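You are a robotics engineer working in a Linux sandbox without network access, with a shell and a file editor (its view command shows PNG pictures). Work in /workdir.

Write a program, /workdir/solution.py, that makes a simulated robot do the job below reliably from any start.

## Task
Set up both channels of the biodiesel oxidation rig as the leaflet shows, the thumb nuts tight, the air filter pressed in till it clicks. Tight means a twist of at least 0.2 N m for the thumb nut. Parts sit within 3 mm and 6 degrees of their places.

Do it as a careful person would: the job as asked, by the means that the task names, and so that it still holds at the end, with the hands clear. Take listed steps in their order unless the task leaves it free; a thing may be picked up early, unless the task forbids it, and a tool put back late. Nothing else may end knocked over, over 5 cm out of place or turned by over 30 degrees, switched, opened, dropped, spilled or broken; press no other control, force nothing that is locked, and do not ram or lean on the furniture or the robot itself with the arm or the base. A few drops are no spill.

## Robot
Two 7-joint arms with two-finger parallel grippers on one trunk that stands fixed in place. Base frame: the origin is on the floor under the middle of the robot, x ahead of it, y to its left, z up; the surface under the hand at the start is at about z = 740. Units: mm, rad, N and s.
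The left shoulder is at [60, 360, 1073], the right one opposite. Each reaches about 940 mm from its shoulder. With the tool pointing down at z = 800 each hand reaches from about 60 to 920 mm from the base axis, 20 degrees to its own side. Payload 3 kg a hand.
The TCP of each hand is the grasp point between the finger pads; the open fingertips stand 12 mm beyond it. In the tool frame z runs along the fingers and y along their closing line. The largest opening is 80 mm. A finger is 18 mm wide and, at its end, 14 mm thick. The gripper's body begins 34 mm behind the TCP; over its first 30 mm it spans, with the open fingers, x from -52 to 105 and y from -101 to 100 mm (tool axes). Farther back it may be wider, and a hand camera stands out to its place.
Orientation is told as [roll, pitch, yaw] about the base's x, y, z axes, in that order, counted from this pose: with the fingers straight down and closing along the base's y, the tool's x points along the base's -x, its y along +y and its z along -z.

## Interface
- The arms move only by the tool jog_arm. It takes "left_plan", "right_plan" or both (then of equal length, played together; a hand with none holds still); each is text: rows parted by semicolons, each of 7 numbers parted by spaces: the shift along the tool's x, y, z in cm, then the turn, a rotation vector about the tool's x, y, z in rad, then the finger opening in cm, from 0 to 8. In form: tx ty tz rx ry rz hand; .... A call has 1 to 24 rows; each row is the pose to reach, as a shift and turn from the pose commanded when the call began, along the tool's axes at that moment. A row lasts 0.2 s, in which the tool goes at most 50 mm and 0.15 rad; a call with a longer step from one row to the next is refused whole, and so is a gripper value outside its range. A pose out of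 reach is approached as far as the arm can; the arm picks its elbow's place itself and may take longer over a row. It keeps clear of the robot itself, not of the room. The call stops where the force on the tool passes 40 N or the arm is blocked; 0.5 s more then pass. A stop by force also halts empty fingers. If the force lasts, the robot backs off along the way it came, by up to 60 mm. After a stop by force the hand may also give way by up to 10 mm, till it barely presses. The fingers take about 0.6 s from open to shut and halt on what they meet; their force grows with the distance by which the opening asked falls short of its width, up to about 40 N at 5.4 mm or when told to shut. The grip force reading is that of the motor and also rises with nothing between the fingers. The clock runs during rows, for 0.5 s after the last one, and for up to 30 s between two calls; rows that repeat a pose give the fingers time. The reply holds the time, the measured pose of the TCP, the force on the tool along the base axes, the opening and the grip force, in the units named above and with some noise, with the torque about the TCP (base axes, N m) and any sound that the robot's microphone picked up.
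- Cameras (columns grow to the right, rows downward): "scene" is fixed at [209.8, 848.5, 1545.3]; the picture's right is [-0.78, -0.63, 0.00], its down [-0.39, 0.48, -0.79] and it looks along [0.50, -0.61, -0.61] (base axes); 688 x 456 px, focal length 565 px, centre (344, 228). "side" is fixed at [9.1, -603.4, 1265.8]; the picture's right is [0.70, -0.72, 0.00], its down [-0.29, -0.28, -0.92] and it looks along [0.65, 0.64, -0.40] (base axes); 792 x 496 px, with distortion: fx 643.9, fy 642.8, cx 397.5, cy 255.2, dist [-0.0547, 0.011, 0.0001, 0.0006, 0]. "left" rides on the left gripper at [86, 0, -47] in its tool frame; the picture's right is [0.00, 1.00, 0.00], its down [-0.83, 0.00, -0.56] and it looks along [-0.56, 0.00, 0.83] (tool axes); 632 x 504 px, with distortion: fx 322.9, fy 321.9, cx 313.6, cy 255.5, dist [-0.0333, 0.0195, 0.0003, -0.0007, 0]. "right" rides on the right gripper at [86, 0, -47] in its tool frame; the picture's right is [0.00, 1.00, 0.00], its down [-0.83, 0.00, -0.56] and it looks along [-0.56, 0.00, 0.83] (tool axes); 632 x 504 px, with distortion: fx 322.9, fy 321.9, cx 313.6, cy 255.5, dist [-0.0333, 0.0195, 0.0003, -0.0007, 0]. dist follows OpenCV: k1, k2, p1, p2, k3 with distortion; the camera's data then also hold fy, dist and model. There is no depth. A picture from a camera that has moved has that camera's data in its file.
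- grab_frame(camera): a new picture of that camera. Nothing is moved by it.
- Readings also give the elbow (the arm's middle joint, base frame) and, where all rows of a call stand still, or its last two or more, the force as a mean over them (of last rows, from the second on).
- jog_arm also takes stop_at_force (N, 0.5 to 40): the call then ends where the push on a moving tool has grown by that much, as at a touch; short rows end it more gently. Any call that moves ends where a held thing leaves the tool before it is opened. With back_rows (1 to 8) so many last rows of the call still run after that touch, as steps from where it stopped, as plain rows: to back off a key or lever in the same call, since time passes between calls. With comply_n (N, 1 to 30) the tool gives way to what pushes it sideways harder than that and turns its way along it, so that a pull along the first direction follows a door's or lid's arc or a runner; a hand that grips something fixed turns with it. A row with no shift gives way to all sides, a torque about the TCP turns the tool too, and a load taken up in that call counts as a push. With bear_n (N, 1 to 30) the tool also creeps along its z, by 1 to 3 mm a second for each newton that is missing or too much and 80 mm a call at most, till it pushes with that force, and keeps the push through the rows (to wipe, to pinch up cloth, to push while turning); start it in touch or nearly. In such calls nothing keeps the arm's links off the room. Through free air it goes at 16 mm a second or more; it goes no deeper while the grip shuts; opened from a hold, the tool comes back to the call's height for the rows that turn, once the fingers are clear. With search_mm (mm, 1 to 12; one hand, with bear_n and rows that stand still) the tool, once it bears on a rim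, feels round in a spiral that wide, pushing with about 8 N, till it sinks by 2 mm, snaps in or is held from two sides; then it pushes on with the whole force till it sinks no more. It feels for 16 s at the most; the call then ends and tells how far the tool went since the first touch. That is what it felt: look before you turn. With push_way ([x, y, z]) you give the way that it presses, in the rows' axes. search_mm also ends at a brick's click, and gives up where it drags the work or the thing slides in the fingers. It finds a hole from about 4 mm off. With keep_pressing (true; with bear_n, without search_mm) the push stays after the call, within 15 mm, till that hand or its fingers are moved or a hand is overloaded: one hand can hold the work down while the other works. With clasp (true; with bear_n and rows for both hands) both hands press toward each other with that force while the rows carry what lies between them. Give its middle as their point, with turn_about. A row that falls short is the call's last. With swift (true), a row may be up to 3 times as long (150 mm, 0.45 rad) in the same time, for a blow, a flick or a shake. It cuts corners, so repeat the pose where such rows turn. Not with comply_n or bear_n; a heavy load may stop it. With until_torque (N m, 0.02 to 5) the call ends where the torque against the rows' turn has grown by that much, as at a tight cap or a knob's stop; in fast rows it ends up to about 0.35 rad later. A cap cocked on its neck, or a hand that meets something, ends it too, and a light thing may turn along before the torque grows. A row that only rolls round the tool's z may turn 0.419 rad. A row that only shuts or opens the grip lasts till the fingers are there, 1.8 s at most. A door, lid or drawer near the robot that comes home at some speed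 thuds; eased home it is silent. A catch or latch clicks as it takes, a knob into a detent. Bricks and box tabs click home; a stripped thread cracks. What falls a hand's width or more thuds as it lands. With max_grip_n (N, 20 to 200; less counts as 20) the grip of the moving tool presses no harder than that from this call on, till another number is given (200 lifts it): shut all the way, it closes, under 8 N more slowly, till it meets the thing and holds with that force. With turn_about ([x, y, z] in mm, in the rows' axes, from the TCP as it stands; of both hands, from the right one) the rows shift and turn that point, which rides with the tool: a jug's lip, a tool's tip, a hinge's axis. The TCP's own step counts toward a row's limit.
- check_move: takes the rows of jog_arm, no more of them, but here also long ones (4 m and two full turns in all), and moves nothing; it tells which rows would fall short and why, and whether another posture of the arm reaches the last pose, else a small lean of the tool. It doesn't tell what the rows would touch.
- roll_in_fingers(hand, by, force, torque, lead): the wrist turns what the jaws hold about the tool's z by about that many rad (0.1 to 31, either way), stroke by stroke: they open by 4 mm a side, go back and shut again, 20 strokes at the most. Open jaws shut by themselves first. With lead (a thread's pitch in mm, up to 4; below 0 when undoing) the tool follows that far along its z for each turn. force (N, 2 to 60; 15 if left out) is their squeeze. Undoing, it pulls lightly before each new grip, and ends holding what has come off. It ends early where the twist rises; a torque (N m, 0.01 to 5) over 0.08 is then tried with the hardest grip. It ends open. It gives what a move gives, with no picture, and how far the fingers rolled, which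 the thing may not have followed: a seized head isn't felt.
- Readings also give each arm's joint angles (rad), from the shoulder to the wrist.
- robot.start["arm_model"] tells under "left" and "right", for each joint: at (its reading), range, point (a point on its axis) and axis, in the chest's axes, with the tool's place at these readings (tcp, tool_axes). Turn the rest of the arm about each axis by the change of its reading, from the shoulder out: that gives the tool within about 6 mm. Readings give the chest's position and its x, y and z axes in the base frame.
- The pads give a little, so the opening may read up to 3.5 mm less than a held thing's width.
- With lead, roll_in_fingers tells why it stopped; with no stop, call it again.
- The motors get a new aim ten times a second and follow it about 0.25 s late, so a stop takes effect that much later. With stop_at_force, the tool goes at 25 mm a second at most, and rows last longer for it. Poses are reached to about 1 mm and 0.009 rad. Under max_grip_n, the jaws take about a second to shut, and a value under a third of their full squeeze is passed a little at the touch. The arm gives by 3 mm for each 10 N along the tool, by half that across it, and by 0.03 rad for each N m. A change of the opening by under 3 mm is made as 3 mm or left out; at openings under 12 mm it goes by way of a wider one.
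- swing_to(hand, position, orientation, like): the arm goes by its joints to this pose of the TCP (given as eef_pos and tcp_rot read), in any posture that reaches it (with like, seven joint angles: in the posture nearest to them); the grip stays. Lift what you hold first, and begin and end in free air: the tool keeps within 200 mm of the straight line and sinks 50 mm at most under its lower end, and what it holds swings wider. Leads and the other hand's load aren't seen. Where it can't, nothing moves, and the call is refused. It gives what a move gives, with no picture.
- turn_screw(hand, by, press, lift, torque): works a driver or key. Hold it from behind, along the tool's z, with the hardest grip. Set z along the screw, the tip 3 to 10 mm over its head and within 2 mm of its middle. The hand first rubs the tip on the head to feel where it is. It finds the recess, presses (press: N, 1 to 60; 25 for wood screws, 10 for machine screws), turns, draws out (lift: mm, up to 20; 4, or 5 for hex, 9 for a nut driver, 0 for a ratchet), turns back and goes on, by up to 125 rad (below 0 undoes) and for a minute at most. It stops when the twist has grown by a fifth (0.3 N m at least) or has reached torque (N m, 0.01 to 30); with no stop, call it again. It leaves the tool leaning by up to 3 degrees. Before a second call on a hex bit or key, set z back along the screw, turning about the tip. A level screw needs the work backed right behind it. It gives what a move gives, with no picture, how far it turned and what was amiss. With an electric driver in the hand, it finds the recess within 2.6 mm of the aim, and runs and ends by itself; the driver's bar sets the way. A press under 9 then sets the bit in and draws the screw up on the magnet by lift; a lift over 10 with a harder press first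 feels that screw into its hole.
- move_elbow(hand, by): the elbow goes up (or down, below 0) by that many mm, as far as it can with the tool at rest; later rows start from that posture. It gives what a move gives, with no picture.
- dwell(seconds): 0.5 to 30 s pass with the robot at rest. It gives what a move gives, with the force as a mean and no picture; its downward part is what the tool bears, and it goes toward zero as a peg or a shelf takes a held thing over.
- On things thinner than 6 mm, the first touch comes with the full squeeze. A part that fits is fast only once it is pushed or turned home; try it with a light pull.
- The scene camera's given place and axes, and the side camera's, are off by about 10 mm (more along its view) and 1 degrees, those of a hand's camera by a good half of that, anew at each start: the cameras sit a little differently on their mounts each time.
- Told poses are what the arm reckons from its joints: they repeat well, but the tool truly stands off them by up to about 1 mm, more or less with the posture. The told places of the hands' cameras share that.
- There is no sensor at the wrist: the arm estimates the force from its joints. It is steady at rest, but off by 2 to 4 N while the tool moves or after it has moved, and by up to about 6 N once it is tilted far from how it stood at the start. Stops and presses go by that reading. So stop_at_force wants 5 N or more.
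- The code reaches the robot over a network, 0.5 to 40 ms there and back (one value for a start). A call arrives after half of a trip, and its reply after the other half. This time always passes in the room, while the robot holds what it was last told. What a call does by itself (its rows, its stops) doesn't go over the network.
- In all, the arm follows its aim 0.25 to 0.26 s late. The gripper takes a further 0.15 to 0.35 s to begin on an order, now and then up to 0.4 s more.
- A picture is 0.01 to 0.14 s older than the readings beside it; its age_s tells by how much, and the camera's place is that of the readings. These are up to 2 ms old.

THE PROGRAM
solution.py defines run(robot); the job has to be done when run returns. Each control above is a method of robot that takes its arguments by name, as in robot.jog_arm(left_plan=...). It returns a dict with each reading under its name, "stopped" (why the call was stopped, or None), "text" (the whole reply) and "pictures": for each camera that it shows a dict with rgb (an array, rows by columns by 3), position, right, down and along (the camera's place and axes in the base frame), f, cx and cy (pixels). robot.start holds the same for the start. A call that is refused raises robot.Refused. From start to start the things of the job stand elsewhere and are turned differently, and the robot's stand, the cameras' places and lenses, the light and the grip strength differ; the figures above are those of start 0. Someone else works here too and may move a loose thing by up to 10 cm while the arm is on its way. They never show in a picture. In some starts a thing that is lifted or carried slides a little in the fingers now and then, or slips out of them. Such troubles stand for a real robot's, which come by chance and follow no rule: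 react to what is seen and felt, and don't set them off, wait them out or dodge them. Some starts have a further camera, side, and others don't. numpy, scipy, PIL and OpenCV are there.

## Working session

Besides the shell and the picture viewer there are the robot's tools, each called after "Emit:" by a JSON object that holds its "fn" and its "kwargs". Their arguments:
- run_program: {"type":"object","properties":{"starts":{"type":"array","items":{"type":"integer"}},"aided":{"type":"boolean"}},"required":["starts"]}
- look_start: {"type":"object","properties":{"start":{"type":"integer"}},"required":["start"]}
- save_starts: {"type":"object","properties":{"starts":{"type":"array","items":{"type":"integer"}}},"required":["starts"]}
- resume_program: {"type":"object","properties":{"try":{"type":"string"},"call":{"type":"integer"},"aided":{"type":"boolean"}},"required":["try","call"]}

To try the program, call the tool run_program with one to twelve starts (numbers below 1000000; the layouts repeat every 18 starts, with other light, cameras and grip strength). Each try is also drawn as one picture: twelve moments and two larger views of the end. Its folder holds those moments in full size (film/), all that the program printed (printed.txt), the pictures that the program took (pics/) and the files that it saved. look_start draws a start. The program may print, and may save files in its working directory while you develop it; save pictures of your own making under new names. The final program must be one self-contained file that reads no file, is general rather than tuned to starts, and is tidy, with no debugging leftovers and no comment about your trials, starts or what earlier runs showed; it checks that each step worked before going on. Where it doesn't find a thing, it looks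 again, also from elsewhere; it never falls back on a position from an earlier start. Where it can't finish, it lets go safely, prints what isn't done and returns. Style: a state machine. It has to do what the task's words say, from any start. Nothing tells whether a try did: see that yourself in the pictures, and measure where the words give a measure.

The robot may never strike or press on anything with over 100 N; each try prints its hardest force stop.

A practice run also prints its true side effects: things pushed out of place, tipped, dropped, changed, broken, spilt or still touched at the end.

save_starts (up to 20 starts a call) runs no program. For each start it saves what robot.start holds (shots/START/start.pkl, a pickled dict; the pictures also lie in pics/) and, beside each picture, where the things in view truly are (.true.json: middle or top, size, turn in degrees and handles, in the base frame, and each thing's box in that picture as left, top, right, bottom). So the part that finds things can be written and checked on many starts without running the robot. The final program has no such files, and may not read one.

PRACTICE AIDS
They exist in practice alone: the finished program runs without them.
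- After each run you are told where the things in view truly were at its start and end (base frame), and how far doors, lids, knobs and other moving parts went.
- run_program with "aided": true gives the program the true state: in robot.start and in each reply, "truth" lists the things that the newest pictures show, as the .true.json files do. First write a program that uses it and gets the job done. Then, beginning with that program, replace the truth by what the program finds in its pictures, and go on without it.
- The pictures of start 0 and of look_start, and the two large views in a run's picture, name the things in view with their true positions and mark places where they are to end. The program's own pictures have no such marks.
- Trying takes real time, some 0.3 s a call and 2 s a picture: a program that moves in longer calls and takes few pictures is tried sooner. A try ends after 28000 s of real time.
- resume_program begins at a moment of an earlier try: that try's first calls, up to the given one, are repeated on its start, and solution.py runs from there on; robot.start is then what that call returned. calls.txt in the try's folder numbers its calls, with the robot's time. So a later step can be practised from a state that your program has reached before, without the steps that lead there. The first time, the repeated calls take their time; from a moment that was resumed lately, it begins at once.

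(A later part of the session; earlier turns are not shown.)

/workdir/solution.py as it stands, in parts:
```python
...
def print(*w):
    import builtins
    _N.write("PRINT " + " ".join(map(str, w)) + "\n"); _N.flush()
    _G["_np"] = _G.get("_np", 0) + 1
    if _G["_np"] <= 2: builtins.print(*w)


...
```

```bash
cd /workdir && sed -n 950,1480p final.py
```

```text
        """At rest in free air the measured pose tells what is commanded."""
        error = untwist(inv(self.aim) @ self.told)
        surprising = np.linalg.norm(error[:3]) > 2.5 or np.linalg.norm(error[3:]) > 0.02
        gain = 1.0 if surprising else self.doubt / (self.doubt + 0.3)
        self.aim = self.aim @ twist(gain * error)
        self.doubt = 1.0 if surprising else (1 - gain) * self.doubt + 0.02

    def move(self, *targets, step=45.0, **options):
        """Go through free air to each target in turn."""
        poses = [self.goal]
        for target in targets:
            poses += self.way(poses[-1], target, step) + [target]
        stopped = self.play(poses[1:], **options)
        if not stopped:
            self.settle()
        elif not options:
            raise Blocked
        return stopped

    def grip(self, opening):
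        self.opening = float(np.clip(opening, 0, WIDE_OPEN))
        self.play([self.goal] * 3)

    def raise_elbow(self):
        if self.reply[self.name + "_elbow"][2] < self.shoulder[2] + 280:
            self.read(self.robot.move_elbow(hand=self.name, by=300))
            self.resync()

    def calibrate(self, sightings):
        """Find the camera's true mount from views, each with the rig as that view alone places it.

        Returns the rig's told pose.
        """
        views = [view for view, _ in sightings]
        tools = [self.tool_of(view.picture) for view in views]

        def misfit(v):
            rig, mount = pose(*v[6:]), MOUNT @ twist(v[:6])
            errors = [untwist(inv(tool @ mount @ inv(view.T) @ seen.T) @ rig) / ([1] * 3 + [0.004] * 3)
                      for tool, (view, seen) in zip(tools, sightings)]
            return np.r_[np.ravel(errors), v[:3] / 10, v[3:6] / 0.01, v[8] - BENCH]

        first = sightings[0][1].T
        v = least_squares(misfit, np.r_[np.zeros(6), first[:3, 3], yaw_of(first)], loss="soft_l1", x_scale="jac").x
        self.mount, rig = MOUNT @ twist(v[:6]), Body(SHAPES["rig"], pose(*v[6:]))
        for view, tool in zip(views, tools):
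            view.T, view.hand.T = tool @ self.mount, inv(self.mount)
        mount = Unknown(views, [5] * 3 + [0.01] * 3)
        unknowns = [mount, Unknown([rig], (3, 3, 0.7, 0, 0, 0.02))] + [Unknown([view], ARM_PLAY) for view in views]
        fit(views, [rig], unknowns, [rig], (4, 2.5, 2, 1.5))
        self.mount = self.mount @ twist(mount.value)
        return rig.T


# ---------------------------------------------------------------- holds and ways

TAKE, LET_GO = 9.0, 5.0    # how much wider than a part the fingers stand


@dataclass(frozen=True)
class Kind:
    """How a part is handled."""
    title: str
    grip: tuple          # the TCP's place on it
    width: float         # its width there
    entries: tuple       # heights over its seat at which it enters something, the first one first
    facings: tuple = ()  # the tool's possible headings on it, the better one first; none if it is round
    flat: bool = False   # whether it is too low for a leaning hand
    slack: float = 0.0   # how much higher it may be gripped
    short: float = 0.0   # how far over its seat the hand leaves it, to be pressed or screwed home


@dataclass
class Hold:
    """An arm's poses for taking a part and for putting it down, and the part's width in that grip."""
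    merit: float
    arm: Arm
    take: np.ndarray
    put: np.ndarray
    width: float
    aim: str = "seat"    # or "aside" for a free spot, or "over" for the other hand
    room: float = TAKE


TALLEST_LOOSE = 70.0
NEAR = 120.0    # how far from a part another one may be in the hand's way
PITCHES = (0, -0.2, 0.2, -0.4, 0.4)
ENDWISE = (np.pi, 0.0)
ACROSS = tuple(end + a for end in ENDWISE for a in (0, -0.12, 0.12, -0.24, 0.24))
KINDS = {"filter": Kind("air filter", (0, 0, 62), 22, (12,), short=8),
         "probe": Kind("temperature probe", (0, 0, 62), 14, (36,), slack=3),
         "sleeve": Kind("heat sleeve", (0, 0, 60), 46, (45,), slack=2),
         "tube": Kind("reaction tube", (0, 0, 112), 32, (55,)),
         "cup": Kind("measuring cup", (0, 0, 64), 50, (8,)),
         "cover": Kind("cup cover", (0, 0, 16.5), 54, (27, 7), ACROSS, flat=True),
         "head": Kind("tube head", (0, 0, 17), 38, (19, 7), ACROSS, flat=True),
         "nut": Kind("thumb nut", (0, 0, 16), 26, (11,), flat=True),
         "lance": Kind("air lance", (25, 0, 142.5), 12, (105, 12), ENDWISE[::-1]),
         "electrode": Kind("electrode", (0, 0, 78), 18, (58,), slack=4),
         "bridge": Kind("vapour bridge", (0, 0, 51.5), 12, (14,), ENDWISE)}


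# For a part that has fallen over: the directions on it that point up when it lies on a level,
# and grips (x, z, width) that leave its usual one free for the other hand, the better ones first.
SIDE, BOTTOM = (1, 0, 0), (0, 0, -1)
FALLEN = {"filter": ([SIDE], [(0, 30, 22), (0, 22, 22)]),
          "probe": ([SIDE], [(0, 38, 14)]),
          "sleeve": ([(1, 0, 0.07), BOTTOM], [(0, z, 40) for z in (22, 12, 30)]),
          "tube": ([SIDE], [(0, z, 32) for z in (60, 40, 70, 22)]),
          "cup": ([SIDE, BOTTOM], [(0, z, 50) for z in (24, 14, 34)]),
          "cover": ([(0.24, 0, -0.97)], [(0, -6, 42)]),
          "head": ([BOTTOM], [(0, -6, 24)]),
          "nut": ([BOTTOM], [(0, 0.5, 26)]),
          "lance": ([(0, 1, 0), (0, -1, 0)], [(25, 108, 59.7), (0, 108, 9.7), (50, 108, 9.7)]),
          "electrode": ([SIDE], [(0, z, 12) for z in (46, 34, 22)]),
          "bridge": ([(0, 1, 0)], [(0, 17, 65.7), (28, 17, 9.7), (-28, 17, 9.7)])}


def hand_boxes(opening):
    """The room that the hand takes, as boxes in the tool's frame."""
    boxes = [(-19, -101, -200, 19, 101, -34), (-52, -18, -200, -19, 18, -44), (72, -15, -200, 106, 15, -46),
             (19, -6, -200, 72, 6, -60), (-55, -55, -200, 55, 55, -95)]
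    for thickness, tip in ((15, 12), (17.5, 5), (20, -1), (23, -8), (27, -15)):
        boxes += [(-10, opening / 2, -34, 10, opening / 2 + thickness, tip),
                  (-10, -opening / 2 - thickness, -34, 10, -opening / 2, tip)]
    return np.array(boxes, float)


def no_go(middle):
    """A patch of the bench on which nothing is to be put."""
    shape = Shape()
    shape.cylinders = [(0, 0, 0, 1, NEAR - 20)]
    return Body(shape.done(), pose(*middle[:2], BENCH))


def hand_body(arm):
    shape = Shape()
    shape.boxes = hand_boxes(arm.gap)
    return Body(shape.done(), arm.tool)


def lowest(T, boxes):
    return T[2, 3] + np.minimum(boxes[:, :3] * T[2, :3], boxes[:, 3:] * T[2, :3]).sum(1).min()


def clearance(points, T, boxes, most=20.0):
    """The distance from the points to the boxes at pose T, up to most."""
    q = apply(inv(T), points)
    q = q[((q > boxes[:, :3].min(0) - most) & (q < boxes[:, 3:].max(0) + most)).all(1)]
    for box in boxes:
        gaps = np.maximum(np.maximum(box[:3] - q, q - box[3:]), 0)
        most = np.sqrt((gaps ** 2).sum(1).min(initial=most ** 2))
    return most


def obstacles(bodies):
    return np.vstack([apply(body.T, body.shape.skin) for body in bodies])


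def within(points, middle, distance):
    return points[np.linalg.norm(points - middle, axis=1) < distance]


def rate(arm, tool, lift, boxes, points, most_turn=WRIST_TURN):
    """The merit of a tool pose, up to 10, from the room and the reach that it leaves; below 0 it can't be used."""
    spare = min(arm.spare_reach(tool, most_turn), arm.spare_reach(raised(tool, lift), most_turn) + 3)
    room = clearance(points, tool, boxes, 7.0) if spare > 5 and lowest(tool, boxes) > BENCH else 0
    if room < 1.8:
        return -1.0
    return room + 0.15 * min(spare, 20) - 0.3 * abs(arm.winding(tool) - arm.azimuth(tool[:3, 3]))


def grips(arm, kind, T, rise, pitch, opening, points):
    """The tool's poses on a part at T, each with its merit."""
    grip = np.add(kind.grip, (0, 0, rise))
    middle = apply(T, grip)
    lean = min(lean_of(T), 1)
    near = points[(np.linalg.norm(points[:, :2] - middle[:2], axis=1) < 135 + 100 * lean) &
                  (points[:, 2] > middle[2] - 30 - 70 * lean)]
    near = np.vstack([near - back * T[:3, 2] for back in ((0, 20, 45) if lean > 0.1 else (0, 20) if pitch else (0,))])
    boxes, lift = hand_boxes(opening), max(BENCH + 170 - T[2, 3], 0)
    tools = [T @ tool_pose(grip, yaw, pitch) for yaw in kind.facings or np.linspace(-np.pi, np.pi, 144, endpoint=False)]
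    return [(rate(arm, tool, lift, boxes, near), tool) for tool in tools]


def plan_hold(arm, kind, start, seat, crowd, points, to_beat=-9.0):
    """The best hold for bringing a part from start, clear of the crowd, to seat, clear of the points; or None."""
    best, room = None, TAKE if np.linalg.norm((start - seat)[:2, 3]) > 5 else LET_GO
    for pitch in (0,) if kind.flat else (0, -0.08, 0.08, -0.16, 0.16, -0.24, 0.24, -0.32, 0.32, -0.4, 0.4):
        for rise in np.unique((0, kind.slack)):
            cost = 12 * abs(pitch) + 0.2 * rise
            if 10 - cost < to_beat + 0.5:
                continue
            puts = grips(arm, kind, seat, rise, pitch, kind.width + LET_GO, points)
            if max(merit for merit, _ in puts) <= max(to_beat + cost, 0):
                continue
            takes = grips(arm, kind, start, rise, pitch, kind.width + room, crowd)
            if not kind.facings:
                takes, puts = ([max(options, key=lambda option: option[0])] for options in (takes, puts))
            for rank, ((a, take), (b, put)) in enumerate(zip(takes, puts)):
                merit = min(a, b) - cost - 0.2 * rank
                if min(a, b) > 0 and merit > to_beat:
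                    best, to_beat = Hold(merit, arm, take, put, kind.width, room=room), merit
    return best


def downward(closing):
    """The steepest direction for fingers that close along this one."""
    return unit(closing * closing[2] - UP)


def pointing(along, closing):
    """The turn of a tool whose fingers point and close along these directions."""
    R = np.eye(4)
    R[:3, :3] = np.c_[np.cross(closing, along), closing, along]
    return R


def least_rise(tool, width):
    """How far the tool has to be drawn back for the open hand to clear the bench."""
    return max(BENCH + 0.6 - lowest(tool, hand_boxes(min(width + TAKE, WIDE_OPEN))), 0) / -tool[2, 2]


def plate_grips(part):
    """All firm grips on a cover or a head, as (cost, the tool's pose, width)."""
    outline = part.shape.samples[part.shape.samples[:, 2] == 15, :3]
    for yaw in np.arange(-np.pi, np.pi, 0.05):
        tool = tool_pose((0, 0, part.kind.grip[2]), yaw)
        q = apply(inv(tool), outline)
        a, b = q[q[:, 1].argmin()], q[q[:, 1].argmax()]
        width, skew = b[1] - a[1], abs(b[0] - a[0])
        for pitch in PITCHES if width < WIDE_OPEN - 3 and skew < 19 else ():
            grip = tool @ pose(*(a + b)[:2] / 2, 6) @ turn(y=pitch) @ pose(z=-6)
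            yield 0.3 * skew + 8 * abs(pitch), part.T @ grip, width
        if part.name == "cover":
            yield 4.0, part.T @ tool_pose((12, 0, 28), yaw), 12.8


def cross_grips(part, places):
    """Grips across a fallen part at these places (x, z, width), as (cost, the tool's pose, width)."""
    axis, on_end = part.T[:3, 2], part.T[2, 2] < -0.9
    for angle in part.kind.facings or np.arange(0, 2 * np.pi, 0.1):
        closing = part.T[:3, :3] @ (np.cos(angle), np.sin(angle), 0)
        R = pointing(axis if on_end else downward(closing), closing)
        for (rank, (x, z, width)), pitch in product(enumerate(places), PITCHES) if abs(closing[2]) < 0.45 else ():
            take = pose(*apply(part.T, (x, 0, z))) @ R @ turn(y=pitch)
            for rise in np.arange(least_rise(take, width), 4 if on_end else 9.6, 1.5):
                yield 0.5 * rank + 6 * abs(pitch) + 6 * abs(closing[2]) + 0.08 * rise ** 2, take @ pose(z=-rise), width


def fallen_grips(part):
    """All grips that will do for shifting a fallen part, as (cost, the tool's pose, width)."""
    axis, length, kind = part.T[:3, 2], part.shape.hi[2], part.kind
    yield from cross_grips(part, FALLEN[part.name][1])
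    if abs(axis[2]) < 0.45 and not kind.facings:
        yield from cross_grips(part, [(0, kind.grip[2] - 8, kind.width)])
        for way, pitch in product((1, -1), PITCHES) if length + TAKE < WIDE_OPEN else ():
            take = pose(*part.middle) @ pointing(downward(axis), way * axis) @ turn(y=pitch)
            yield 6 * abs(pitch), take @ pose(z=-max(least_rise(take, length), part.shape.girth - 6)), length


def plan_shift(arm, part, spot, crowd, points):
    """The best hold for moving a part to a spot on the bench, or None."""
    if part.askew:
        options = fallen_grips(part)
        shift = pose(*spot[:3, 3] - (*part.middle[:2], apply(part.T, part.shape.skin)[:, 2].min()))
    elif part.kind.facings:
        options, shift = plate_grips(part), spot @ inv(part.T)
    else:
        return plan_hold(arm, part.kind, part.T, spot, crowd, points)
    best, crowd, points = None, within(crowd, part.middle, 200), within(points, spot[:3, 3], 200)
    for cost, take, width in options:
        if best is None or 10 - cost > best.merit:
            boxes = hand_boxes(min(width + TAKE, WIDE_OPEN))
            merit = min(rate(arm, take, 100, boxes, crowd), rate(arm, shift @ take, 100, boxes, points))
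            if merit > 0 and (best is None or merit - cost > best.merit):
                best = Hold(merit - cost, arm, take, shift @ take, width)
    return best


def free_spots(arm, part, rig, points):
    """Places on the bench that have room for the part, from the arm's side round to the rig's front."""
    spots = [pose(*apply(rig, (x, y * arm.side, 0))) for y in (*range(230, 480, 30), *range(200, -200, -30))
             for x in (-120, -160, -80)]
    radius = part.shape.radius if part.askew else part.shape.hi[0]
    around = np.array([[-radius, -radius, 0, radius, radius, part.shape.hi[2]]])
    return (spot for spot in spots if arm.reaches(spot[:3, 3]) and clearance(points, spot, around) > 12)


def plan_aside(arms, part, rig, yaw, crowd, points, is_handy=lambda spot: True):
    """A hold for moving a part to a free and handy spot; or None."""
    for arm in arms:
        spots = (spot @ pose(yaw=yaw) for spot in free_spots(arm, part, rig, points))
        for spot in islice(filter(is_handy, spots), 4):
            hold = plan_shift(arm, part, spot, crowd, points)
            if hold:
                hold.aim = "aside"
                return hold
    return None


def plan_rescue(arms, part, points):
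    """The best hold for lifting a fallen part and holding it out to the other hand, the camera away from its top."""
    best, points = None, within(points, part.middle, 220)
    points = np.vstack([points, points - 20 * UP])
    options = sorted(cross_grips(part, FALLEN[part.name][1]), key=lambda grip: grip[0])
    for (cost, take, width), arm in product(options, arms):
        if take[:3, 0] @ part.T[:3, 2] < 0.01 and (best is None or 10 - cost > best.merit):
            merit = rate(arm, take, 150, hand_boxes(min(width + TAKE, WIDE_OPEN)), points, np.pi)
            if merit > 0 and (best is None or merit - cost > best.merit):
                best = Hold(merit - cost, arm, take, take, width, "over")
    return best


def plan_way(arm, target, points, opening, load):
    """Corners of the lowest clear way to the target; load is a body given in the tool's frame."""
    start, boxes = arm.goal, hand_boxes(opening)
    below = max(12, apply(load.T, load.shape.skin)[:, 2].max()) if load else 12
    for height in max(min(start[2, 3], target[2, 3]), BENCH + TALLEST_LOOSE + below + 8) + np.arange(0, 300, 8):
        a, b = (raised(T, max(height - T[2, 3], 0)) for T in (start, target))
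        high = points[points[:, 2] > height - (170 if load else 50)]
        if all(clearance(high, T, boxes) > 12 and
               (load is None or clearance(high, T @ load.T, load.shape.bounds) > 12)
               for T in [a] + arm.way(a, b, 15)):
            break
    corners = [a] * bool(height > start[2, 3]) + [b] * bool(height > target[2, 3])
    return corners + [target]


# ---------------------------------------------------------------- what is known of the bench

LOOSE = ("cover", "head", "cup", "sleeve", "nut")
EARED = ("cover", "head")
# The share of a part's edges that has to meet a picture's edges for it to count as seen, if not a half.
LEAST_SHARE = {"tube": 0.4, "cup": 0.35, "nut": 0.65, "sleeve": 0.52, "cover": 0.62, "head": 0.62, "probe": 0.66}


class Part(Body):
    """A part of the job; step is the step that it has fulfilled, if any."""

    def __init__(self, name, T):
        super().__init__(SHAPES[name], T)
        self.name, self.kind = name, KINDS[name]
        self.least_share = LEAST_SHARE.get(name, 0.5)
        self.step = None

    @property
    def askew(self):
        """Whether it leans or lies, on the bench or on a rack."""
        return lean_of(self.T) > 0.1 and self.middle[2] < BENCH + 150

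    @property
    def fallen(self):
        return self.askew and lean_of(self.T) > 1.2


def spanning(a, b, offset):
    """The upright pose whose x axis runs from a to b, with their middle at offset on it."""
    return pose(*(a + b) / 2, np.arctan2(b[1] - a[1], b[0] - a[0])) @ pose(-offset)


def upright(T):
    return pose(*T[:3, 3], yaw_of(T))


def turns_of(name):
    return [pose(yaw=a) for a in (np.arange(0, 6.2, 0.3) if KINDS[name].facings else [0])]


def leanings(name):
    """Directions on a part, one of which points nearly up however it leans."""
    return [(np.sin(a) * np.cos(b), np.sin(a) * np.sin(b), np.cos(a)) for a in np.arange(0.15, 2.6, 0.3)
            for b in (np.arange(0, 2 * np.pi, 0.45 / np.sin(a)) if KINDS[name].facings else [0])]


def places_round(spot, half):
    return [np.array([x, y, BENCH]) for x, y, _ in spot + grid(half, 60)]


def shown_twice(views, places):
    return [place for place in places if sum(view.inside(view.project(place)) for view in views) >= 2]


def spread_of(name, held_up):
    """How far a part may be off a guess, standing on the bench or held up by a hole."""
    return 3, 3, 0.3 * held_up, 0.03 * held_up, 0.03 * held_up, 0.15 * bool(KINDS[name].facings)


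class Bench:
    """The rig, the racks and the parts, as last seen."""

    def __init__(self, rig):
        self.rig, self.racks, self.slots, self.parts = rig, [], [], []

    def scene(self, without=None):
        return [self.rig] + self.racks + [part for part in self.parts if part is not without]

    def free(self, *names):
        return [part for part in self.parts if part.name in names and part.step is None]

    def placed(self, name, side):
        return next(part for part in self.parts if part.step == (name, side))

    def lacking(self, name):
        return sum(step[0] == name for step in STEPS) - sum(part.name == name for part in self.parts)

    def seat(self, name, side):
        """The pose that a part has when it is home."""
        rig = self.rig.T
        if name in ("lance", "electrode", "bridge"):
            head, cover = self.placed("head", side).T, self.placed("cover", side).T
            if name == "lance":
                return spanning(apply(head, (-7, 0, 15)), apply(rig, (PORT_X, side * PORT_Y, 141)), 25) @ pose(z=-105)
            if name == "bridge":
                return spanning(apply(head, (7, 0, 15)), apply(cover, (12, 0, 23)), 0) @ pose(z=-14)
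            return pose(*apply(cover, (-9, 0, 15 - 58)))
        return rig @ {"filter": pose(AIR_X, 0, DECK - 12), "probe": pose(PROBE_X, 0, DECK - 36),
                      "sleeve": pose(0, side * WELL_Y, 10), "tube": pose(0, side * WELL_Y, 13),
                      "cup": pose(0, side * RING_Y, DECK), "cover": pose(0, side * RING_Y, 118, -side * np.pi / 2),
                      "head": pose(0, side * WELL_Y, 126, side * np.pi / 2), "nut": pose(0, side * POST_Y, 141)}[name]

    def hosts(self, name, side):
        """The parts that this one goes into."""
        names = {"lance": ("head",), "electrode": ("cover",), "bridge": ("head", "cover")}.get(name, ())
        return [self.placed(host, side) for host in names]

    def missing(self):
        return [name for name in KINDS if self.lacking(name) > 0]

    def is_vacant(self, body):
        """Whether a body is over the bench, and not inside anything known."""
        points = apply(body.T, body.shape.middle + 0.9 * (body.shape.skin[::5] - body.shape.middle))
        near = [other for other in self.scene()
                if np.linalg.norm(other.middle - body.middle) < other.shape.radius + body.shape.radius]
        inside = sum(other.shape.contains(apply(inv(other.T), points)).sum() for other in near)
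        return inside < 0.1 * len(points) and -220 < apply(inv(self.rig.T), body.middle)[0] < 170

    def is_empty(self, name, T):
        """Whether no part of this name is known to be in the slot or seat T."""
        return all(np.linalg.norm((part.T - T)[:2, 3]) > 12 for part in self.parts if part.name == name)

    def is_jammed(self, part):
        """Whether it is the probe, stuck aslant in a rack, out of which its thin shaft would only come by force."""
        tip = apply(part.T, [(0, 0, 8)])
        in_rack = any(rack.shape.contains(apply(inv(rack.T), tip))[0] for rack in self.racks)
        return part.name == "probe" and part.askew and in_rack

    def berth(self, part, arm):
        """A place where the arm can leave the part upright: a slot if there is one, else a spot on the bench."""
        taken = [other.T for other in self.parts if other is not part]
        slots = [slot for kind, slot in self.slots if kind == part.name and arm.reaches(apply(slot, part.kind.grip))
                 and not is_among(slot, taken, np.inf)]
        return next(chain(slots, free_spots(arm, part, self.rig.T, obstacles(self.scene(part)))), upright(part.T))

    def find_racks(self, views, places):
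        turns = [pose(yaw=yaw_of(self.rig.T) + a) for a in np.arange(-0.3, 0.31, 0.075)]
        for name, slots in SLOTS.items():
            if all(rack.shape is not SHAPES[name] for rack in self.racks):
                for share, found in seek(views, full_rack(name), self.scene(), places, turns, 30, 6,
                                         (6, 6, 0, 0, 0, 0.05), allowed=self.is_vacant):
                    if share > 0.5:
                        self.racks.append(Body(SHAPES[name], found.T))
                        self.slots += [(kind, found.T @ slot) for kind, slot in slots]
                        self.parts += [Part(kind, found.T @ slot) for kind, slot in slots]

    def standing(self, name, views, places, count=1):
        """Fits of parts that stand on the bench."""
        return seek(views, SHAPES[name], self.scene(), places, turns_of(name), 30, 3, spread_of(name, False), count,
                    allowed=self.is_vacant)

    def in_hole(self, name, views, T, depth=0.0):
        """Fits of a part that stands in the slot or seat T, up to depth over it."""
        spread = np.add(spread_of(name, True), (0, 0, min(depth, 2), 0, 0, 0))
        turns = [pose(yaw=yaw_of(T)) @ R for R in turns_of(name)]
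        return seek(views, SHAPES[name], self.scene(), [T[:3, 3]], turns, 0 if depth else 4, 2, spread,
                    heights=np.arange(0, depth + 1, 2.0))

    def caught(self, name, views, slot):
        """Fits of a part that hangs by one leg in a hole of its slot, leaning or swung round."""
        leg, depth = OUTER_LEG.get(name, 0), BENCH + RACK_TOP - slot[2, 3]
        mouths = shown_twice(views, [apply(slot, (x, 0, depth)) for x in {leg, -leg}])
        turns = [pose(yaw=yaw) @ turn(y=lean) @ pose(leg, 0, -sunk) for lean, sunk, yaw in
                 product(np.arange(0, 1.15, 0.12), np.arange(depth - 1, 0, -6), np.arange(0, 2 * np.pi, 0.13))]
        spread = 3, 3, 3, 0.08, 0.08, 0.08 * bool(KINDS[name].facings)
        return seek(views, SHAPES[name], self.scene(), mouths, turns, 2, 2, spread, count=2, heights=(0.0, 3.0))

    def lying(self, name, views, places, ups):
        """Fits of parts that lie on the bench or on a rack."""
        tops = [apply(rack.T, (0, y, z)) for rack in self.racks
                for y in (-80, -27, 27, 80) for z in (RACK_TOP, RACK_TOP - 8)]
        return seek_fallen(views, SHAPES[name], self.scene(), places + shown_twice(views, tops), ups, self.is_vacant)

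    def add_standing(self, name, looks, count, margin=0.0):
        """Add up to count parts that stand on the bench; looks are pairs of views and the places that they show."""
        found = [pair for views, places in looks for pair in self.standing(name, views, places, count)]
        for share, body in sorted(found, key=lambda pair: -pair[0]):
            part = Part(name, body.T)
            if count and share > part.least_share + margin and self.is_vacant(part):
                self.parts.append(part)
                count -= 1

    def add_missing(self, name, views, spot, step, closely):
        """Add a part near the spot in its likeliest pose: standing, in a hole, lying or, if sought closely, leaning."""
        least, places = Part(name, np.eye(4)).least_share, shown_twice(views, places_round(spot, 180))
        found = self.standing(name, views, places) if name in LOOSE else []
        slots = [slot for kind, slot in self.slots if kind == name and self.is_empty(name, slot)]
        found += [pair for slot in slots for pair in self.in_hole(name, views, slot)]
        if name == step[0] and self.is_empty(name, self.seat(*step)):
            found += self.in_hole(name, views, self.seat(*step), KINDS[name].entries[-1])
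        found += self.lying(name, views, places, FALLEN[name][0])
        if all(share < least + 0.2 for share, _ in found):
            found += [pair for slot in slots if not SHAPES[name].clear for pair in self.caught(name, views, slot)]
            found += self.lying(name, views, places, leanings(name)) if closely else []
        bodies = [body for share, body in found if share > least - 0.03]
        if bodies:
            self.parts.append(Part(name, max(bodies, key=lambda body: evidence(views, body, self.scene())).T))

    def locate(self, part, view):
        """Find a part again near its known place. Returns whether it is there."""
        body = Body(part.shape, part.T)
        spread = (3, 3, 0.5, 0.04, 0.04, 0.1) if part.askew else spread_of(part.name, part.T[2, 3] > BENCH + 1)
        share = refit(view, body, self.scene(part), grid(6, 1.5), spread, part.middle if part.askew else part.T[:3, 3])
        if share > part.least_share:
            part.T = body.T
        return share > part.least_share

    def strike_gone(self, views, most):
        """Strike the loose parts of which the views show less than most of what they should."""
        for part in self.free(*LOOSE):
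            trial = Body(part.shape, part.T)
            unknown = Unknown([trial], (1.5, 1.5, 0, 0, 0, 0.03), room_axes(part, part.T[:3, 3]))
```

```bash
cd /workdir && sed -n 1480,2071p final.py | head -c 29900
```

```text
            unknown = Unknown([trial], (1.5, 1.5, 0, 0, 0, 0.03), room_axes(part, part.T[:3, 3]))
            (share,), (seen,) = fit(views, [trial], [unknown], self.scene(part), (4, 2.5, 1.5))
            if seen > 60 * len(views) and share < max(most * part.least_share, 0.2):
                self.parts.remove(part)

    def review(self, view, spot):
        """Strike the loose parts that have gone from this view, and add those that have come into it."""
        self.strike_gone([view], 0.3)
        for name in LOOSE:
            if self.free(name) or self.lacking(name) > 0:
                self.add_standing(name, [([view], places_round(spot, 120))], max(self.lacking(name), 1), 0.1)


# ---------------------------------------------------------------- the job

CHANNELS = {1: " of channel A", -1: " of channel B", 0: ""}
STEPS = [("filter", 0), ("probe", 0), ("sleeve", -1), ("sleeve", 1), ("tube", -1), ("tube", 1), ("cup", 1), ("cup", -1),
         ("cover", -1), ("cover", 1), ("head", 1), ("head", -1), ("nut", -1), ("nut", 1), ("lance", -1), ("lance", 1),
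         ("electrode", 1), ("electrode", -1), ("bridge", 1), ("bridge", -1)]
THREAD_PITCH = 1.25
NUT_TORQUE = 0.45
SEATED = 2.5
MOST_SETBACKS = 14
BETWEEN_HANDS = (-120, -50, 0)    # a place in front of the rig that both hands reach


class Job:
    """The state machine. Each state is a method that returns the next one.

    Once:           find_rig > calibrate > search
    For each step:  choose > approach > grasp > carry > align > (thread) > insert > release or tighten > check
    On the way:     press (the filter), move_aside (a neighbour), present > take_over (a fallen part),
                    draw_out (a leaning one), reseat, put_back
    After a mishap: recover or back_off > search
    At the end:     finish
    """

    def __init__(self, robot):
        self.robot = robot
        self.arms = {side: Arm(robot, name) for side, name in ((1, "left"), (-1, "right"))}
        self.arm = self.arms[1]
        self.bench = None
        self.todo = list(STEPS)
        self.setbacks = 0
        self.part = self.hold = None
        self.held = None    # the held part's pose in the tool's frame
        self.origin = None  # where the held part can be put back
        self.spot = None    # where a missing part is looked for first

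    def run(self):
        state = self.find_rig
        while state:
            try:
                state = state()
            except Slipped:
                state = self.retry(self.recover)
            except (Blocked, self.robot.Refused):
                state = self.retry(self.back_off)
        for name, side in self.todo:
            print("Not done: the %s%s" % (KINDS[name].title, CHANNELS[side]))

    def retry(self, state):
        """Count a setback. Returns the state to go on with, or the way out once a step has had too many."""
        self.setbacks += 1
        if self.setbacks <= MOST_SETBACKS:
            return state
        return self.finish if self.setbacks <= MOST_SETBACKS + 2 else None

    # ---- moving and looking

    def use(self, arm):
        """Make this the working arm, with the other one out of its way."""
        self.rest(self.arms[-arm.side])
        self.arm = arm

    def rest(self, arm):
        parked = tool_pose(arm.shoulder + (380, 110 * arm.side, -20))
        if np.linalg.norm((arm.goal - parked)[:3, 3]) > 30:
            self.travel(arm, parked)
            arm.raise_elbow()

    def travel(self, arm, target, opening=None):
        """Go up, over all that stands in the way, and down to the target; the fingers move only on high."""
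        arm.local = arm.frame
        load = Body(self.part.shape, self.held) if self.held is not None and arm is self.arm else None
        points = obstacles(self.bench.scene(self.part if load else None))
        corners = plan_way(arm, target, points, opening or arm.opening, load)
        if opening is not None:
            if opening > arm.opening and len(corners) > 1:
                arm.move(corners.pop(0))
            arm.opening = opening
        arm.move(*corners, step=35 if load else 48)

    def look(self, arm, hosts=()):
        """A picture, with its place set right by the fixed things in it."""
        view = arm.look()
        if self.held is not None and arm is self.arm:
            self.part.T = view.T @ inv(arm.mount) @ self.held
        unknowns = [Unknown([view], ARM_PLAY)]
        unknowns += [Unknown([host], (0.5, 0.5, 0.2, 0.003, 0.003, 0.02)) for host in hosts]
        fit([view], [self.bench.rig] + self.bench.racks + list(hosts), unknowns, self.bench.scene(), (4, 2.5, 2, 1.5))
        arm.trust(view)
        return view

    # ---- states: getting to know the bench

    def first_views(self):
        """Views of the room's middle: those of the start, then new ones."""
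        for arm in self.arms.values():
            yield arm.view_of(self.robot.start["pictures"][arm.name])
        for x, yaw in ((500, -0.3), (620, -0.7), (420, 0)):
            for arm in self.arms.values():
                arm.move(tool_pose((x, 200 * arm.side, 1080), yaw * arm.side))
                yield arm.look()

    def find_rig(self):
        """Find roughly where the rig stands."""
        turns = [pose(yaw=a) for a in np.arange(-0.48, 0.5, 0.06)]
        places = [(x, y, BENCH) for x in range(560, 900, 100) for y in range(-300, 301, 100)]
        for view in self.first_views():
            for share, rig in seek([view], SHAPES["rig"], [], places, turns, 52, 6, (10, 10, 10, 0.03, 0.03, 0.05)):
                if share > 0.65:
                    self.bench = Bench(Body(SHAPES["rig"], pose(*rig.T[:2, 3], BENCH, yaw_of(rig.T))))
                    return self.calibrate
        return self.finish

    def calibrate(self):
        """Learn from views of the rig how each camera sits, and look over the bench with it."""
        rig, looks = self.bench.rig, []
        for side, arm in self.arms.items():
            self.use(arm)
            sightings = self.sight_rig(arm)
            if len(sightings) < 3:
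                return self.retry(self.calibrate)
            told = arm.calibrate(sightings)
            if side == 1:
                rig.T = told
            arm.frame = arm.local = rig.T @ inv(told)
            views = [sightings[-1][0]]
            views[0].T = arm.frame @ views[0].T
            for x, y in ((-140, 200), (-120, 330)):
                self.travel(arm, rig.T @ tool_pose((x, y * side, 250)))
                views.append(self.look(arm))
            places = [apply(rig.T, (x, y * side, 0)) for x in range(-200, 101, 60) for y in range(-60, 540, 60)]
            self.bench.find_racks(views[1:], places)
            looks.append((views, places))
        for name in LOOSE:
            self.bench.add_standing(name, looks, 2)
        self.spot = rig.T[:3, 3]
        return self.search

    def sight_rig(self, arm):
        """Views from several sides, each with the rig as that view alone places it."""
        rig, sightings = self.bench.rig, []
        spot = apply(rig.T, (-5, 25 * arm.side, 70))
        ahead = arm.azimuth(spot)
        for back, distance, yaw, pitch in ((0, 250, ahead + 1.4 * arm.side, 0), (0, 240, ahead, -0.45),
                                           (0, 250, ahead - 1.4 * arm.side, 0), (50, 290, 0, 0)):
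            self.travel(arm, facing(spot - (back, 0, 0), distance + 7 * self.setbacks, yaw, pitch))
            view = arm.look()
            found = seek([view], rig.shape, [], [rig.T[:3, 3]], [pose(yaw=yaw_of(rig.T))], 42, 3,
                         (10, 10, 10, 0.03, 0.03, 0.03), heights=np.arange(-30, 31, 6))
            sightings += [(view, body) for share, body in found if share > 0.6]
        return sightings

    def views_of(self, spot):
        """Views of a spot on the bench from up to three sides."""
        arm, views = self.arms[1 if spot[1] > 0 else -1], []
        for yaw in (0, 1.3, -1.3):
            tool = facing(spot, 240, arm.azimuth(spot) + yaw)
            while clearance(obstacles(self.bench.scene()), tool, hand_boxes(WIDE_OPEN)) < 20:
                tool = raised(tool, 10)
            if arm.spare_reach(tool) > 0:
                self.use(arm)
                self.travel(arm, tool)
                views.append(self.look(arm))
        return views

    def search(self):
        """Look at one place after another till no part is missing."""
        bench, step = self.bench, self.todo[0]
        spots = [apply(bench.rig.T, (x, y, 20)) for x in (-120, 40) for y in range(-525, 526, 150)]
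        spots.sort(key=lambda spot: np.linalg.norm(spot - self.spot))
        for spot in [self.spot] + spots[:4] + [self.spot] + spots[4:]:
            if not bench.missing():
                break
            views = self.views_of(spot)
            bench.find_racks(views, places_round(spot, 120))
            bench.strike_gone(views, 0.8)
            for name in bench.missing():
                bench.add_missing(name, views, spot, step, spot is self.spot)
        return self.choose if bench.free(step[0]) else self.finish

    def miss(self):
        """The part is not where it should be."""
        self.spot = self.part.middle
        if self.part in self.bench.parts:
            self.bench.parts.remove(self.part)
        return self.retry(self.search)

    # ---- states: taking a part

    def plan(self, arms, hands=(), patches=()):
        """The best hold of these arms for bringing the part to its seat, else nearer to that end; or None."""
        part, hold, scene, rig = self.part, None, self.bench.scene(self.part), self.bench.rig.T
        crowd, points = obstacles(scene + list(hands)), obstacles(scene + list(patches))
        name, side = next(step for step in self.todo + STEPS if step[0] == part.name)
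        seat = raised(self.bench.seat(name, side), part.kind.short)
        for arm in arms if self.todo[0][0] == name and not part.fallen else ():
            hold = plan_hold(arm, part.kind, part.T, seat, crowd, points, hold.merit + 1 if hold else -9) or hold
        if part.askew:
            return hold or plan_rescue(arms, part, crowd) or plan_aside(arms, part, rig, 0, crowd, points)
        if hold or name not in LOOSE:
            return hold
        able = [arm for arm in self.arms.values() if plan_hold(arm, part.kind, seat, seat, points, points)]

        def is_handy(spot):
            return any(arm.reaches(spot[:3, 3]) and plan_hold(arm, part.kind, spot, seat, points, points)
                       for arm in able)

        hold = plan_aside(arms, part, rig, yaw_of(seat), crowd, points, is_handy)
        return plan_aside(arms, part, rig, yaw_of(seat), crowd, points) if hands and not hold else hold

    def options(self, wanted):
        """The wanted parts, then the loose ones that may be in their way; each with the patches to keep free."""
        yield from ((part, []) for part in wanted)
        centres = [wanted[0].middle]
        if not self.arms[1].reaches(wanted[0].middle):
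            centres.insert(0, apply(self.bench.rig.T, BETWEEN_HANDS))
        for centre in centres:
            distances = {part: np.linalg.norm(part.middle - centre)
                         for part in self.bench.free(*LOOSE) if part not in wanted}
            for part in sorted(distances, key=distances.get):
                if distances[part] < NEAR:
                    yield part, [no_go(centre)]

    def choose(self):
        """Pick the part and the hold for the next step; if it is hemmed in, a neighbour to move aside."""
        if not self.todo:
            return self.finish
        name, side = self.todo[0]
        wanted = sorted(self.bench.free(name), key=lambda part: -side * part.T[1, 3])
        if not wanted:
            return self.retry(self.search)
        if self.bench.is_jammed(wanted[0]):
            return self.finish
        for self.part, patches in self.options(wanted):
            near = side if side and not patches else 1 if self.part.T[1, 3] > 0 else -1
            self.hold = self.plan([self.arms[near], self.arms[-near]], patches=patches)
            if self.hold:
                self.use(self.hold.arm)
                return self.approach
        self.part = wanted[0]
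        return self.miss

    def way_out(self):
        """The direction from which the hand comes to the part, and in which it draws it out."""
        return self.part.T[:3, 2] if self.part.askew and self.hold.aim == "seat" else UP

    def approach(self):
        """Go over the part and make sure that it and its neighbours are where they were."""
        arm, part, hold, bench = self.arm, self.part, self.hold, self.bench
        over = pose(*50 * self.way_out()) @ hold.take
        over[2, 3] = max(over[2, 3], BENCH + TALLEST_LOOSE + 20)
        self.travel(arm, over, min(hold.width + 16, WIDE_OPEN))
        view = self.look(arm)
        before, known = part.T, list(bench.parts)
        if not bench.locate(part, view):
            return self.miss
        bench.review(view, part.T[:3, 3])
        if bench.parts != known:
            self.spot = part.middle
            return self.retry(self.search)
        take = part.T @ inv(before) @ hold.take
        if np.linalg.norm((take - hold.take)[:3, 3]) > 3:
            return self.retry(self.choose)
        hold.take = take
        return self.grasp

    def close_on(self, arm, hold, scene, spread):
        """Go the last bit to the hold and shut the fingers. Returns the part's pose in the tool's frame, or None."""
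        part, near, opening = self.part, arm.goal, arm.opening
        there = not arm.move(hold.take, step=6, stop_at_force=8) or np.linalg.norm((arm.tool - hold.take)[:3, 3]) < 2.5
        if there:
            arm.grip(0)
        if not there or not (-10 if hold.aim == "aside" else -4) < arm.gap - hold.width < 2:
            arm.grip(opening)
            arm.move(near)
            return None
        view = self.look(arm)
        pushed = Unknown([part], spread, room_axes(part, arm.tool[:3, 3]))
        fit([view], [part], [pushed], scene + [part], (8, 5, 3, 2, 1.5))
        arm.load = arm.gap
        return inv(view.T @ inv(arm.mount)) @ part.T

    def grasp(self):
        """Come down on the part and take it, if the fingers stop at its width."""
        arm, part, hold = self.arm, self.part, self.hold
        arm.opening = min(hold.width + hold.room, WIDE_OPEN)
        way = self.way_out()
        arm.move(pose(*way * (((apply(part.T, part.shape.skin) - hold.take[:3, 3]) @ way).max() + 18)) @ hold.take)
        lean = 0.02 * (part.name not in LOOSE or lean_of(part.T) > 0.01)
        self.held = self.close_on(arm, hold, self.bench.scene(part), (1, 1, 0.1 + 0.4 * part.askew, lean, lean, 0.05))
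        if self.held is None:
            return self.retry(self.approach)
        self.origin = part.T
        if way is not UP:
            return self.draw_out
        if hold.aim != "seat":
            return self.move_aside if hold.aim == "aside" else self.present
        entered = np.linalg.norm(self.off_seat()[:2]) < 2.5 and self.off_seat()[2] < part.kind.entries[0]
        return self.insert if entered else self.carry

    def draw_out(self):
        """Pull a leaning part along its axis, as it may be caught in a hole."""
        arm, part = self.arm, self.part
        self.origin = self.bench.berth(part, arm)
        if arm.move(pose(*40 * part.T[:3, 2]) @ arm.goal, step=5, stop_at_force=30):
            self.let_go(TAKE)
            return self.miss
        return self.carry

    def present(self):
        """Hold a fallen part out to the other hand, its top first."""
        meeting = apply(self.bench.rig.T, (-150, 0, 245)) * (1, 0, 1)
        tilt = min(np.pi - lean_of(self.held), np.pi / 2)
        self.travel(self.arm, tool_pose(meeting, -self.arm.side * np.pi / 2, -tilt))
        self.see_held()
        return self.take_over

    def take_over(self):
        """The other hand takes the part by its usual grip."""
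        giver, taker, part = self.arm, self.arms[-self.arm.side], self.part
        scene = self.bench.scene(part) + [hand_body(giver)]
        hold = self.plan([taker], scene[-1:])
        if hold is None:
            return self.retry(self.put_back)
        grip, held = inv(part.T) @ hold.take, None
        taker.local, taker.opening = taker.frame, min(hold.width + TAKE, WIDE_OPEN)
        taker.move(part.T @ pose(z=110) @ grip, part.T @ pose(z=35) @ grip)
        view, shifts = self.look(taker), grid(4, 1.3, np.linspace(-4, 4, 7))
        share = refit(view, part, scene + [part], shifts, (1.5, 1.5, 1.5, 0.02, 0.02, 0.02), hold.take[:3, 3])
        if share > part.least_share - 0.1:
            hold.take = part.T @ grip
            taker.move(part.T @ pose(z=28) @ grip)
            held = self.close_on(taker, hold, scene, (0.7, 0.7, 0.7, 0.02, 0.02, 0.02))
        if held is None:
            taker.move(part.T @ pose(z=110) @ grip)
            self.rest(taker)
            return self.retry(self.put_back if self.setbacks % 2 else self.present)
        giver.load = None
        giver.grip(self.hold.width + 14)
        self.arm, self.hold, self.held = taker, hold, held
        self.origin = self.bench.berth(part, taker)
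        giver.move(giver.goal @ pose(z=-90), step=20)
        self.rest(giver)
        return self.move_aside if hold.aim == "aside" else self.carry

    def move_aside(self):
        """Put the held part on the free spot that was planned for it."""
        self.set_down(self.hold.put)
        if not self.part.askew:
            self.part.T = pose(*self.part.T[:2, 3], BENCH, yaw_of(self.part.T))
        return self.retry(self.choose)

    def put_back(self):
        """Put the held part down, to take it anew. One that has swung comes level on the bench."""
        tool = self.origin @ inv(self.held)
        self.set_down(tool_pose(tool[:3, 3], heading(tool)) if self.has_swung() else tool)
        self.part.T = self.origin
        return self.choose

    def set_down(self, tool):
        self.travel(self.arm, raised(tool, 15 if self.part.name in LOOSE else 50))
        self.arm.move(raised(tool, -2), step=2, stop_at_force=8)
        self.let_go(TAKE)

    def let_go(self, room):
        arm = self.arm
        self.part.T, self.hold.put = arm.tool @ self.held, arm.tool
        self.held = arm.load = None
        arm.grip(self.hold.width + room)
        arm.move(raised(arm.goal, 45), step=15)

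    # ---- states: bringing it home

    def home(self):
        """The tool's pose that brings the held part to its seat."""
        seat = self.bench.seat(*self.todo[0])
        if self.part.kind.facings:
            seats = [seat, seat @ pose(yaw=np.pi)] if self.part.name == "bridge" else [seat]
            tools = [T @ inv(self.held) for T in seats]
            return min(tools, key=lambda T: abs(wrap(heading(T) - heading(self.hold.put))))
        return seat @ pose(yaw=heading(self.hold.put) - heading(seat @ inv(self.held))) @ inv(self.held)

    def off_seat(self):
        return (self.arm.tool @ self.held - self.home() @ self.held)[:3, 3]

    def has_swung(self):
        """Whether a flat part has swung in the fingers by more than the hand may lean to make up for it."""
        return self.part.kind.flat and self.hold.aim == "seat" and lean_of(DOWN @ self.held) > 0.15

    def see_held(self, hosts=()):
        """Find in a new picture how the part sits in the fingers; it may have slid there."""
        part, others = self.part, self.bench.scene(self.part)
        view = self.look(self.arm, hosts)
        tool = view.T @ inv(self.arm.mount)
        part.T = tool @ self.held
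        shifts = np.array([x * tool[:3, 0] - z * UP for x in np.arange(-3, 3.1, 0.75) for z in np.arange(-3, 15, 0.75)])
        swings = np.arange(-0.6, 0.61, 0.025)
        swung = [Body(part.shape, tool @ turn(y=a) @ self.held) for a in swings]
        scores = np.array([edge_match([view], body, others, shifts, 1) for body in swung])
        scores -= 0.05 * np.abs(shifts @ tool[:3, 0]) + np.minimum(0.8 * np.abs(swings), 0.12)[:, None]
        k, n = np.unravel_index(scores.argmax(), scores.shape)
        slid = Body(part.shape, pose(*shifts[n]) @ swung[k].T)
        shares, turns = [], (0.005, 0.04, 0.03) if part.kind.flat else (0.005, 0.015, 0.01)
        for body, spread in ((part, (0.4, 0.3, 0.4, 0.005, 0.01, 0.01)), (slid, (0.3, 0.3, 1, *turns))):
            unknown = Unknown([body], spread, inv(body.T) @ tool)
            shares += list(fit([view], [body], [unknown], others + [body], (4, 2.5, 2, 1.5))[0])
        if shares[1] > shares[0] + 0.1:
            part.T = slid.T
        self.held = inv(tool) @ part.T

    def carry(self):
        """Bring the part over its seat."""
        self.travel(self.arm, raised(self.home(), self.part.kind.entries[0] + 12))
        return self.align

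    def align(self):
        """Line the part up with its seat, by a picture of both."""
        self.see_held(self.bench.hosts(*self.todo[0]))
        if self.has_swung():
            return self.retry(self.put_back)
        self.arm.move(raised(self.home(), self.part.kind.entries[0] + 4))
        if self.off_seat()[2] > self.part.kind.entries[0] + 10:
            return self.retry(self.put_back)
        return self.thread if self.part.name in EARED else self.insert

    def thread(self):
        """Circle down onto the stud, so that the ear finds it before the plate can swing in the fingers."""
        top, home = self.part.kind.entries[0] + 0.5, self.home()
        angles = np.arange(24) * np.pi / 3
        self.arm.play([pose(0.8 * np.cos(a), 0.8 * np.sin(a), top - a / (2 * np.pi)) @ home for a in angles])
        return self.insert

    def lower(self, home):
        """Go down the seat's axis till something is felt, slowly wherever the part enters something."""
        kind = self.part.kind
        height, bottom, poses = self.arm.goal[2, 3] - home[2, 3], kind.short or -5, []
        while height > bottom:
            ahead = [height - mark - 2.5 for mark in kind.entries + (0,) if height > mark - 2.5]
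            height = max(height - np.clip(min(ahead, default=0), 1.5, 25), bottom)
            poses.append(raised(home, height))
        self.arm.play(poses, stop_at_force=8)

    def insert(self):
        """Lower the part into its seat, and feel for the way wherever it catches."""
        arm, part, kind, aside = self.arm, self.part, self.part.kind, np.zeros(2)
        enough = kind.entries[0] + 1 if part.name == "nut" else kind.short + SEATED
        for nudge in (2, -2, 4, -4, 0):
            self.lower(pose(*aside) @ self.home())
            if not -3 < self.off_seat()[2] < enough:
                self.see_held()
            left, held = self.off_seat()[2], self.held
            if left < enough or self.has_swung():
                break
            if left > 100:    # a leg that long would swing in the fingers if it were dragged
                aside = apply(pose(yaw=heading(arm.tool) + 0.8 * self.setbacks), (nudge, 0, 0))[:2]
                arm.move(raised(arm.goal, 4), raised(pose(*aside) @ self.home(), kind.entries[0] + 4))
                continue
            arm.play([arm.goal] * 2, bear_n=10, search_mm=min(4 + self.setbacks, 7), push_way=list(-arm.tool[2, :3]))
            if self.off_seat()[2] > max(enough, 5):
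                self.see_held()
            if self.off_seat()[2] > max(left - 1.5, enough) or lean_of(inv(held) @ self.held) > 0.05:
                break
            aside = self.off_seat()[:2]
        if -3 < self.off_seat()[2] < max(enough, 5):
            return self.tighten if part.name == "nut" else self.release
        arm.move(raised(arm.goal, kind.entries[0] + 12 - self.off_seat()[2]), step=10)
        return self.retry(self.put_back if self.has_swung() or self.setbacks % 4 == 3 else self.carry)

    def tighten(self):
        """Run the nut down its stud till the twist is reached."""
        arm, tight, height = self.arm, False, self.off_seat()[2]
        arm.load = None
        while not tight and height > -9:
            arm.read(self.robot.roll_in_fingers(hand=arm.name, by=16, force=15, torque=NUT_TORQUE, lead=THREAD_PITCH))
            arm.resync()
            tight = "rose to the torque" in arm.reply["text"]
            height -= max(arm.reply["fingers rolled"], 4) * THREAD_PITCH / (2 * np.pi)
            arm.opening, self.hold.put = self.hold.width + TAKE, arm.tool
            arm.move(raised(self.home(), max(height, 0)))
        self.let_go(TAKE)
        return self.check if tight else self.miss

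    def release(self):
        """Leave the part in its seat."""
        self.let_go(LET_GO)
        return self.press if self.part.name == "filter" else self.check

    def press(self):
        """Push the filter in with the shut fingertips till it clicks."""
        part, points = self.part, obstacles(self.bench.scene(self.part))
        part.T = self.bench.seat(*self.todo[0])
        top = apply(part.T, (0, 0, part.shape.hi[2] + 12))
        options = [(arm, tool_pose(top, yaw)) for arm in self.arms.values() for yaw in np.arange(-3.1, 3.1, 0.05)]
        arm, tool = max(options, key=lambda option: rate(*option, 60, hand_boxes(0), points))
        self.use(arm)
        self.travel(arm, raised(tool, 40), 0.0)
        height = self.height_in_seat()
        if height is None or height > 9:
            return self.miss
        arm.heard = ""
        arm.move(raised(tool, 14))
        arm.move(raised(tool, -3), step=1.5, stop_at_force=6)
        arm.play([arm.goal] * 10, bear_n=28)
        if not clicked(arm.heard):
            arm.play([raised(tool, -depth) for depth in range(1, 17)])
        arm.move(raised(tool, 40))
        return self.check if clicked(arm.heard) else self.retry(self.press)

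    def height_in_seat(self):
        """How high a new picture shows the part standing in its seat; None if it isn't there."""
        part, seat, view = self.part, self.bench.seat(*self.todo[0]), self.look(self.arm)
        if part.name == "bridge" and abs(wrap(yaw_of(part.T) - yaw_of(seat))) > np.pi / 2:
            seat = seat @ pose(yaw=np.pi)
        shifts = np.outer(np.arange(-1.5, 15, 0.75), UP)
        scores = edge_match([view], Body(part.shape, seat), self.bench.scene(part), shifts, 1)
        part.T = pose(*shifts[(scores - 0.01 * np.abs(shifts[:, 2])).argmax()]) @ seat
        spread = 1.5, 1.5, 1.5, 0.02, 0.02, 0.05 * bool(part.kind.facings)
        (share,), _ = fit([view], [part], [Unknown([part], spread)], self.bench.scene())
        off = untwist(inv(seat) @ part.T)
        there = share > part.least_share and np.linalg.norm(off[:2]) < 3 and np.linalg.norm(off[3:]) < 0.09
        return off[2] if there else None

    def check(self):
        """Tick the step off only if a new picture shows the part at home."""
        part, left = self.part, self.part.T
        height = self.height_in_seat()
        if height is None:
            return self.miss
        if height > (1.2 if part.name == "nut" else SEATED):
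            self.hold.take = pose(*(part.T - left)[:3, 3]) @ self.hold.put
            return self.retry(self.press if part.name == "filter" else self.reseat)
        part.T = pose(*part.T[:2, 3], self.bench.seat(*self.todo[0])[2, 3], yaw_of(part.T))
        part.step, self.setbacks = self.todo.pop(0), 0
        return self.choose

    def reseat(self):
        """Take hold again of a part that stands high in its seat."""
        self.arm.move(raised(self.hold.take, 28))
        self.held = self.close_on(self.arm, self.hold, self.bench.scene(self.part), (1, 1, 0.5, 0.02, 0.02, 0.03))
        return self.miss if self.held is None else self.insert

    # ---- states: after a mishap, and at the end

    def recover(self):
        """The part has slipped out of the fingers."""
        self.part.T = self.arm.tool @ self.held
        self.part.T[2, 3] = min(self.part.T[2, 3], BENCH + 30)
        self.held = None
        for arm in self.arms.values():
            arm.load = None
        return self.miss

    def back_off(self):
        """The arm has met something."""
        self.arm.play([raised(self.arm.goal, height) for height in (10, 25, 45)])
        if self.held is not None:
            again = {"seat": self.carry, "aside": self.move_aside, "over": self.put_back}[self.hold.aim]
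            return self.put_back if self.setbacks % 3 == 0 else again
        if self.spot is None:
            return self.find_rig
        return self.search if self.todo else self.finish

    def finish(self):
        """Put back what is held, and take the hands away."""
        if self.held is not None and self.arm.gap > 5:
            self.put_back()
        self.held = self.arm.load = None
        if self.bench:
            self.rest(self.arm)
        return None


def clicked(sounds):
    return "snap" in sounds or "click" in sounds


def run(robot):
    Job(robot).run()
```

```bash
cd /workdir && cp final.py solution.py && cp -r src src_032 && (python3 -m pyflakes solution.py 2>&1 | head; python3 -c "import solution; print('import ok')"); grep -n "open(\|print(" solution.py; md5sum solution.py; cat sum.sh; ls; ls tries 2>/dev/null | tail -12
```

```text
python3.13: No module named pyflakes
import ok
1539:            print("Not done: the %s%s" % (KINDS[name].title, CHANNELS[side]))
ac988be0f39f360e13341a914c9f56ea  solution.py
#!/bin/bash
# sum.sh run : events
for d in runs/$1_start*; do echo "## $d: $(awk '/^===/{s=$2 $3} /SETBACK/{printf "%s%s@%s:%s ", (s!=p?s:""), "", $1, $4; p=s} /SLID/{printf "[slid %s@%s] ", s, $1}' $d/notes.txt | tr -d "[]'()" | cut -c1-600)"; done
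ba.py
base.py
build.py
cal007.pkl
col.py
corr_L.npy
corr_R.npy
cov.py
dev
dims.py
ed.py
ev.sh
final.py
fit13.pkl
geo.py
head.txt
ins.py
layouts.txt
lg.sh
lib_dev.py
m1.py
m2.py
m3.py
nt.sh
o1.py
o10.py
o11.py
o12.py
o13.py
o14.py
o15.py
o16.py
o17.py
o18.py
o19.py
o2.py
o20.py
o21.py
o22.py
o23.py
o24.py
o25.py
o26.py
o27.py
o28.py
o29.py
o3.py
o30.py
o4.py
o5.py
o6.py
o7.py
o8.py
o9.py
off.py
ov.py
pics
rp.py
runs
shots
show.py
slips.py
solution.py
src
src_010
src_012
src_018
src_025
src_030
src_032
start0
sum.sh
t1.py
t2.py
t3.py
t4.py
t5.py
tidy.py
tri.py
v
```

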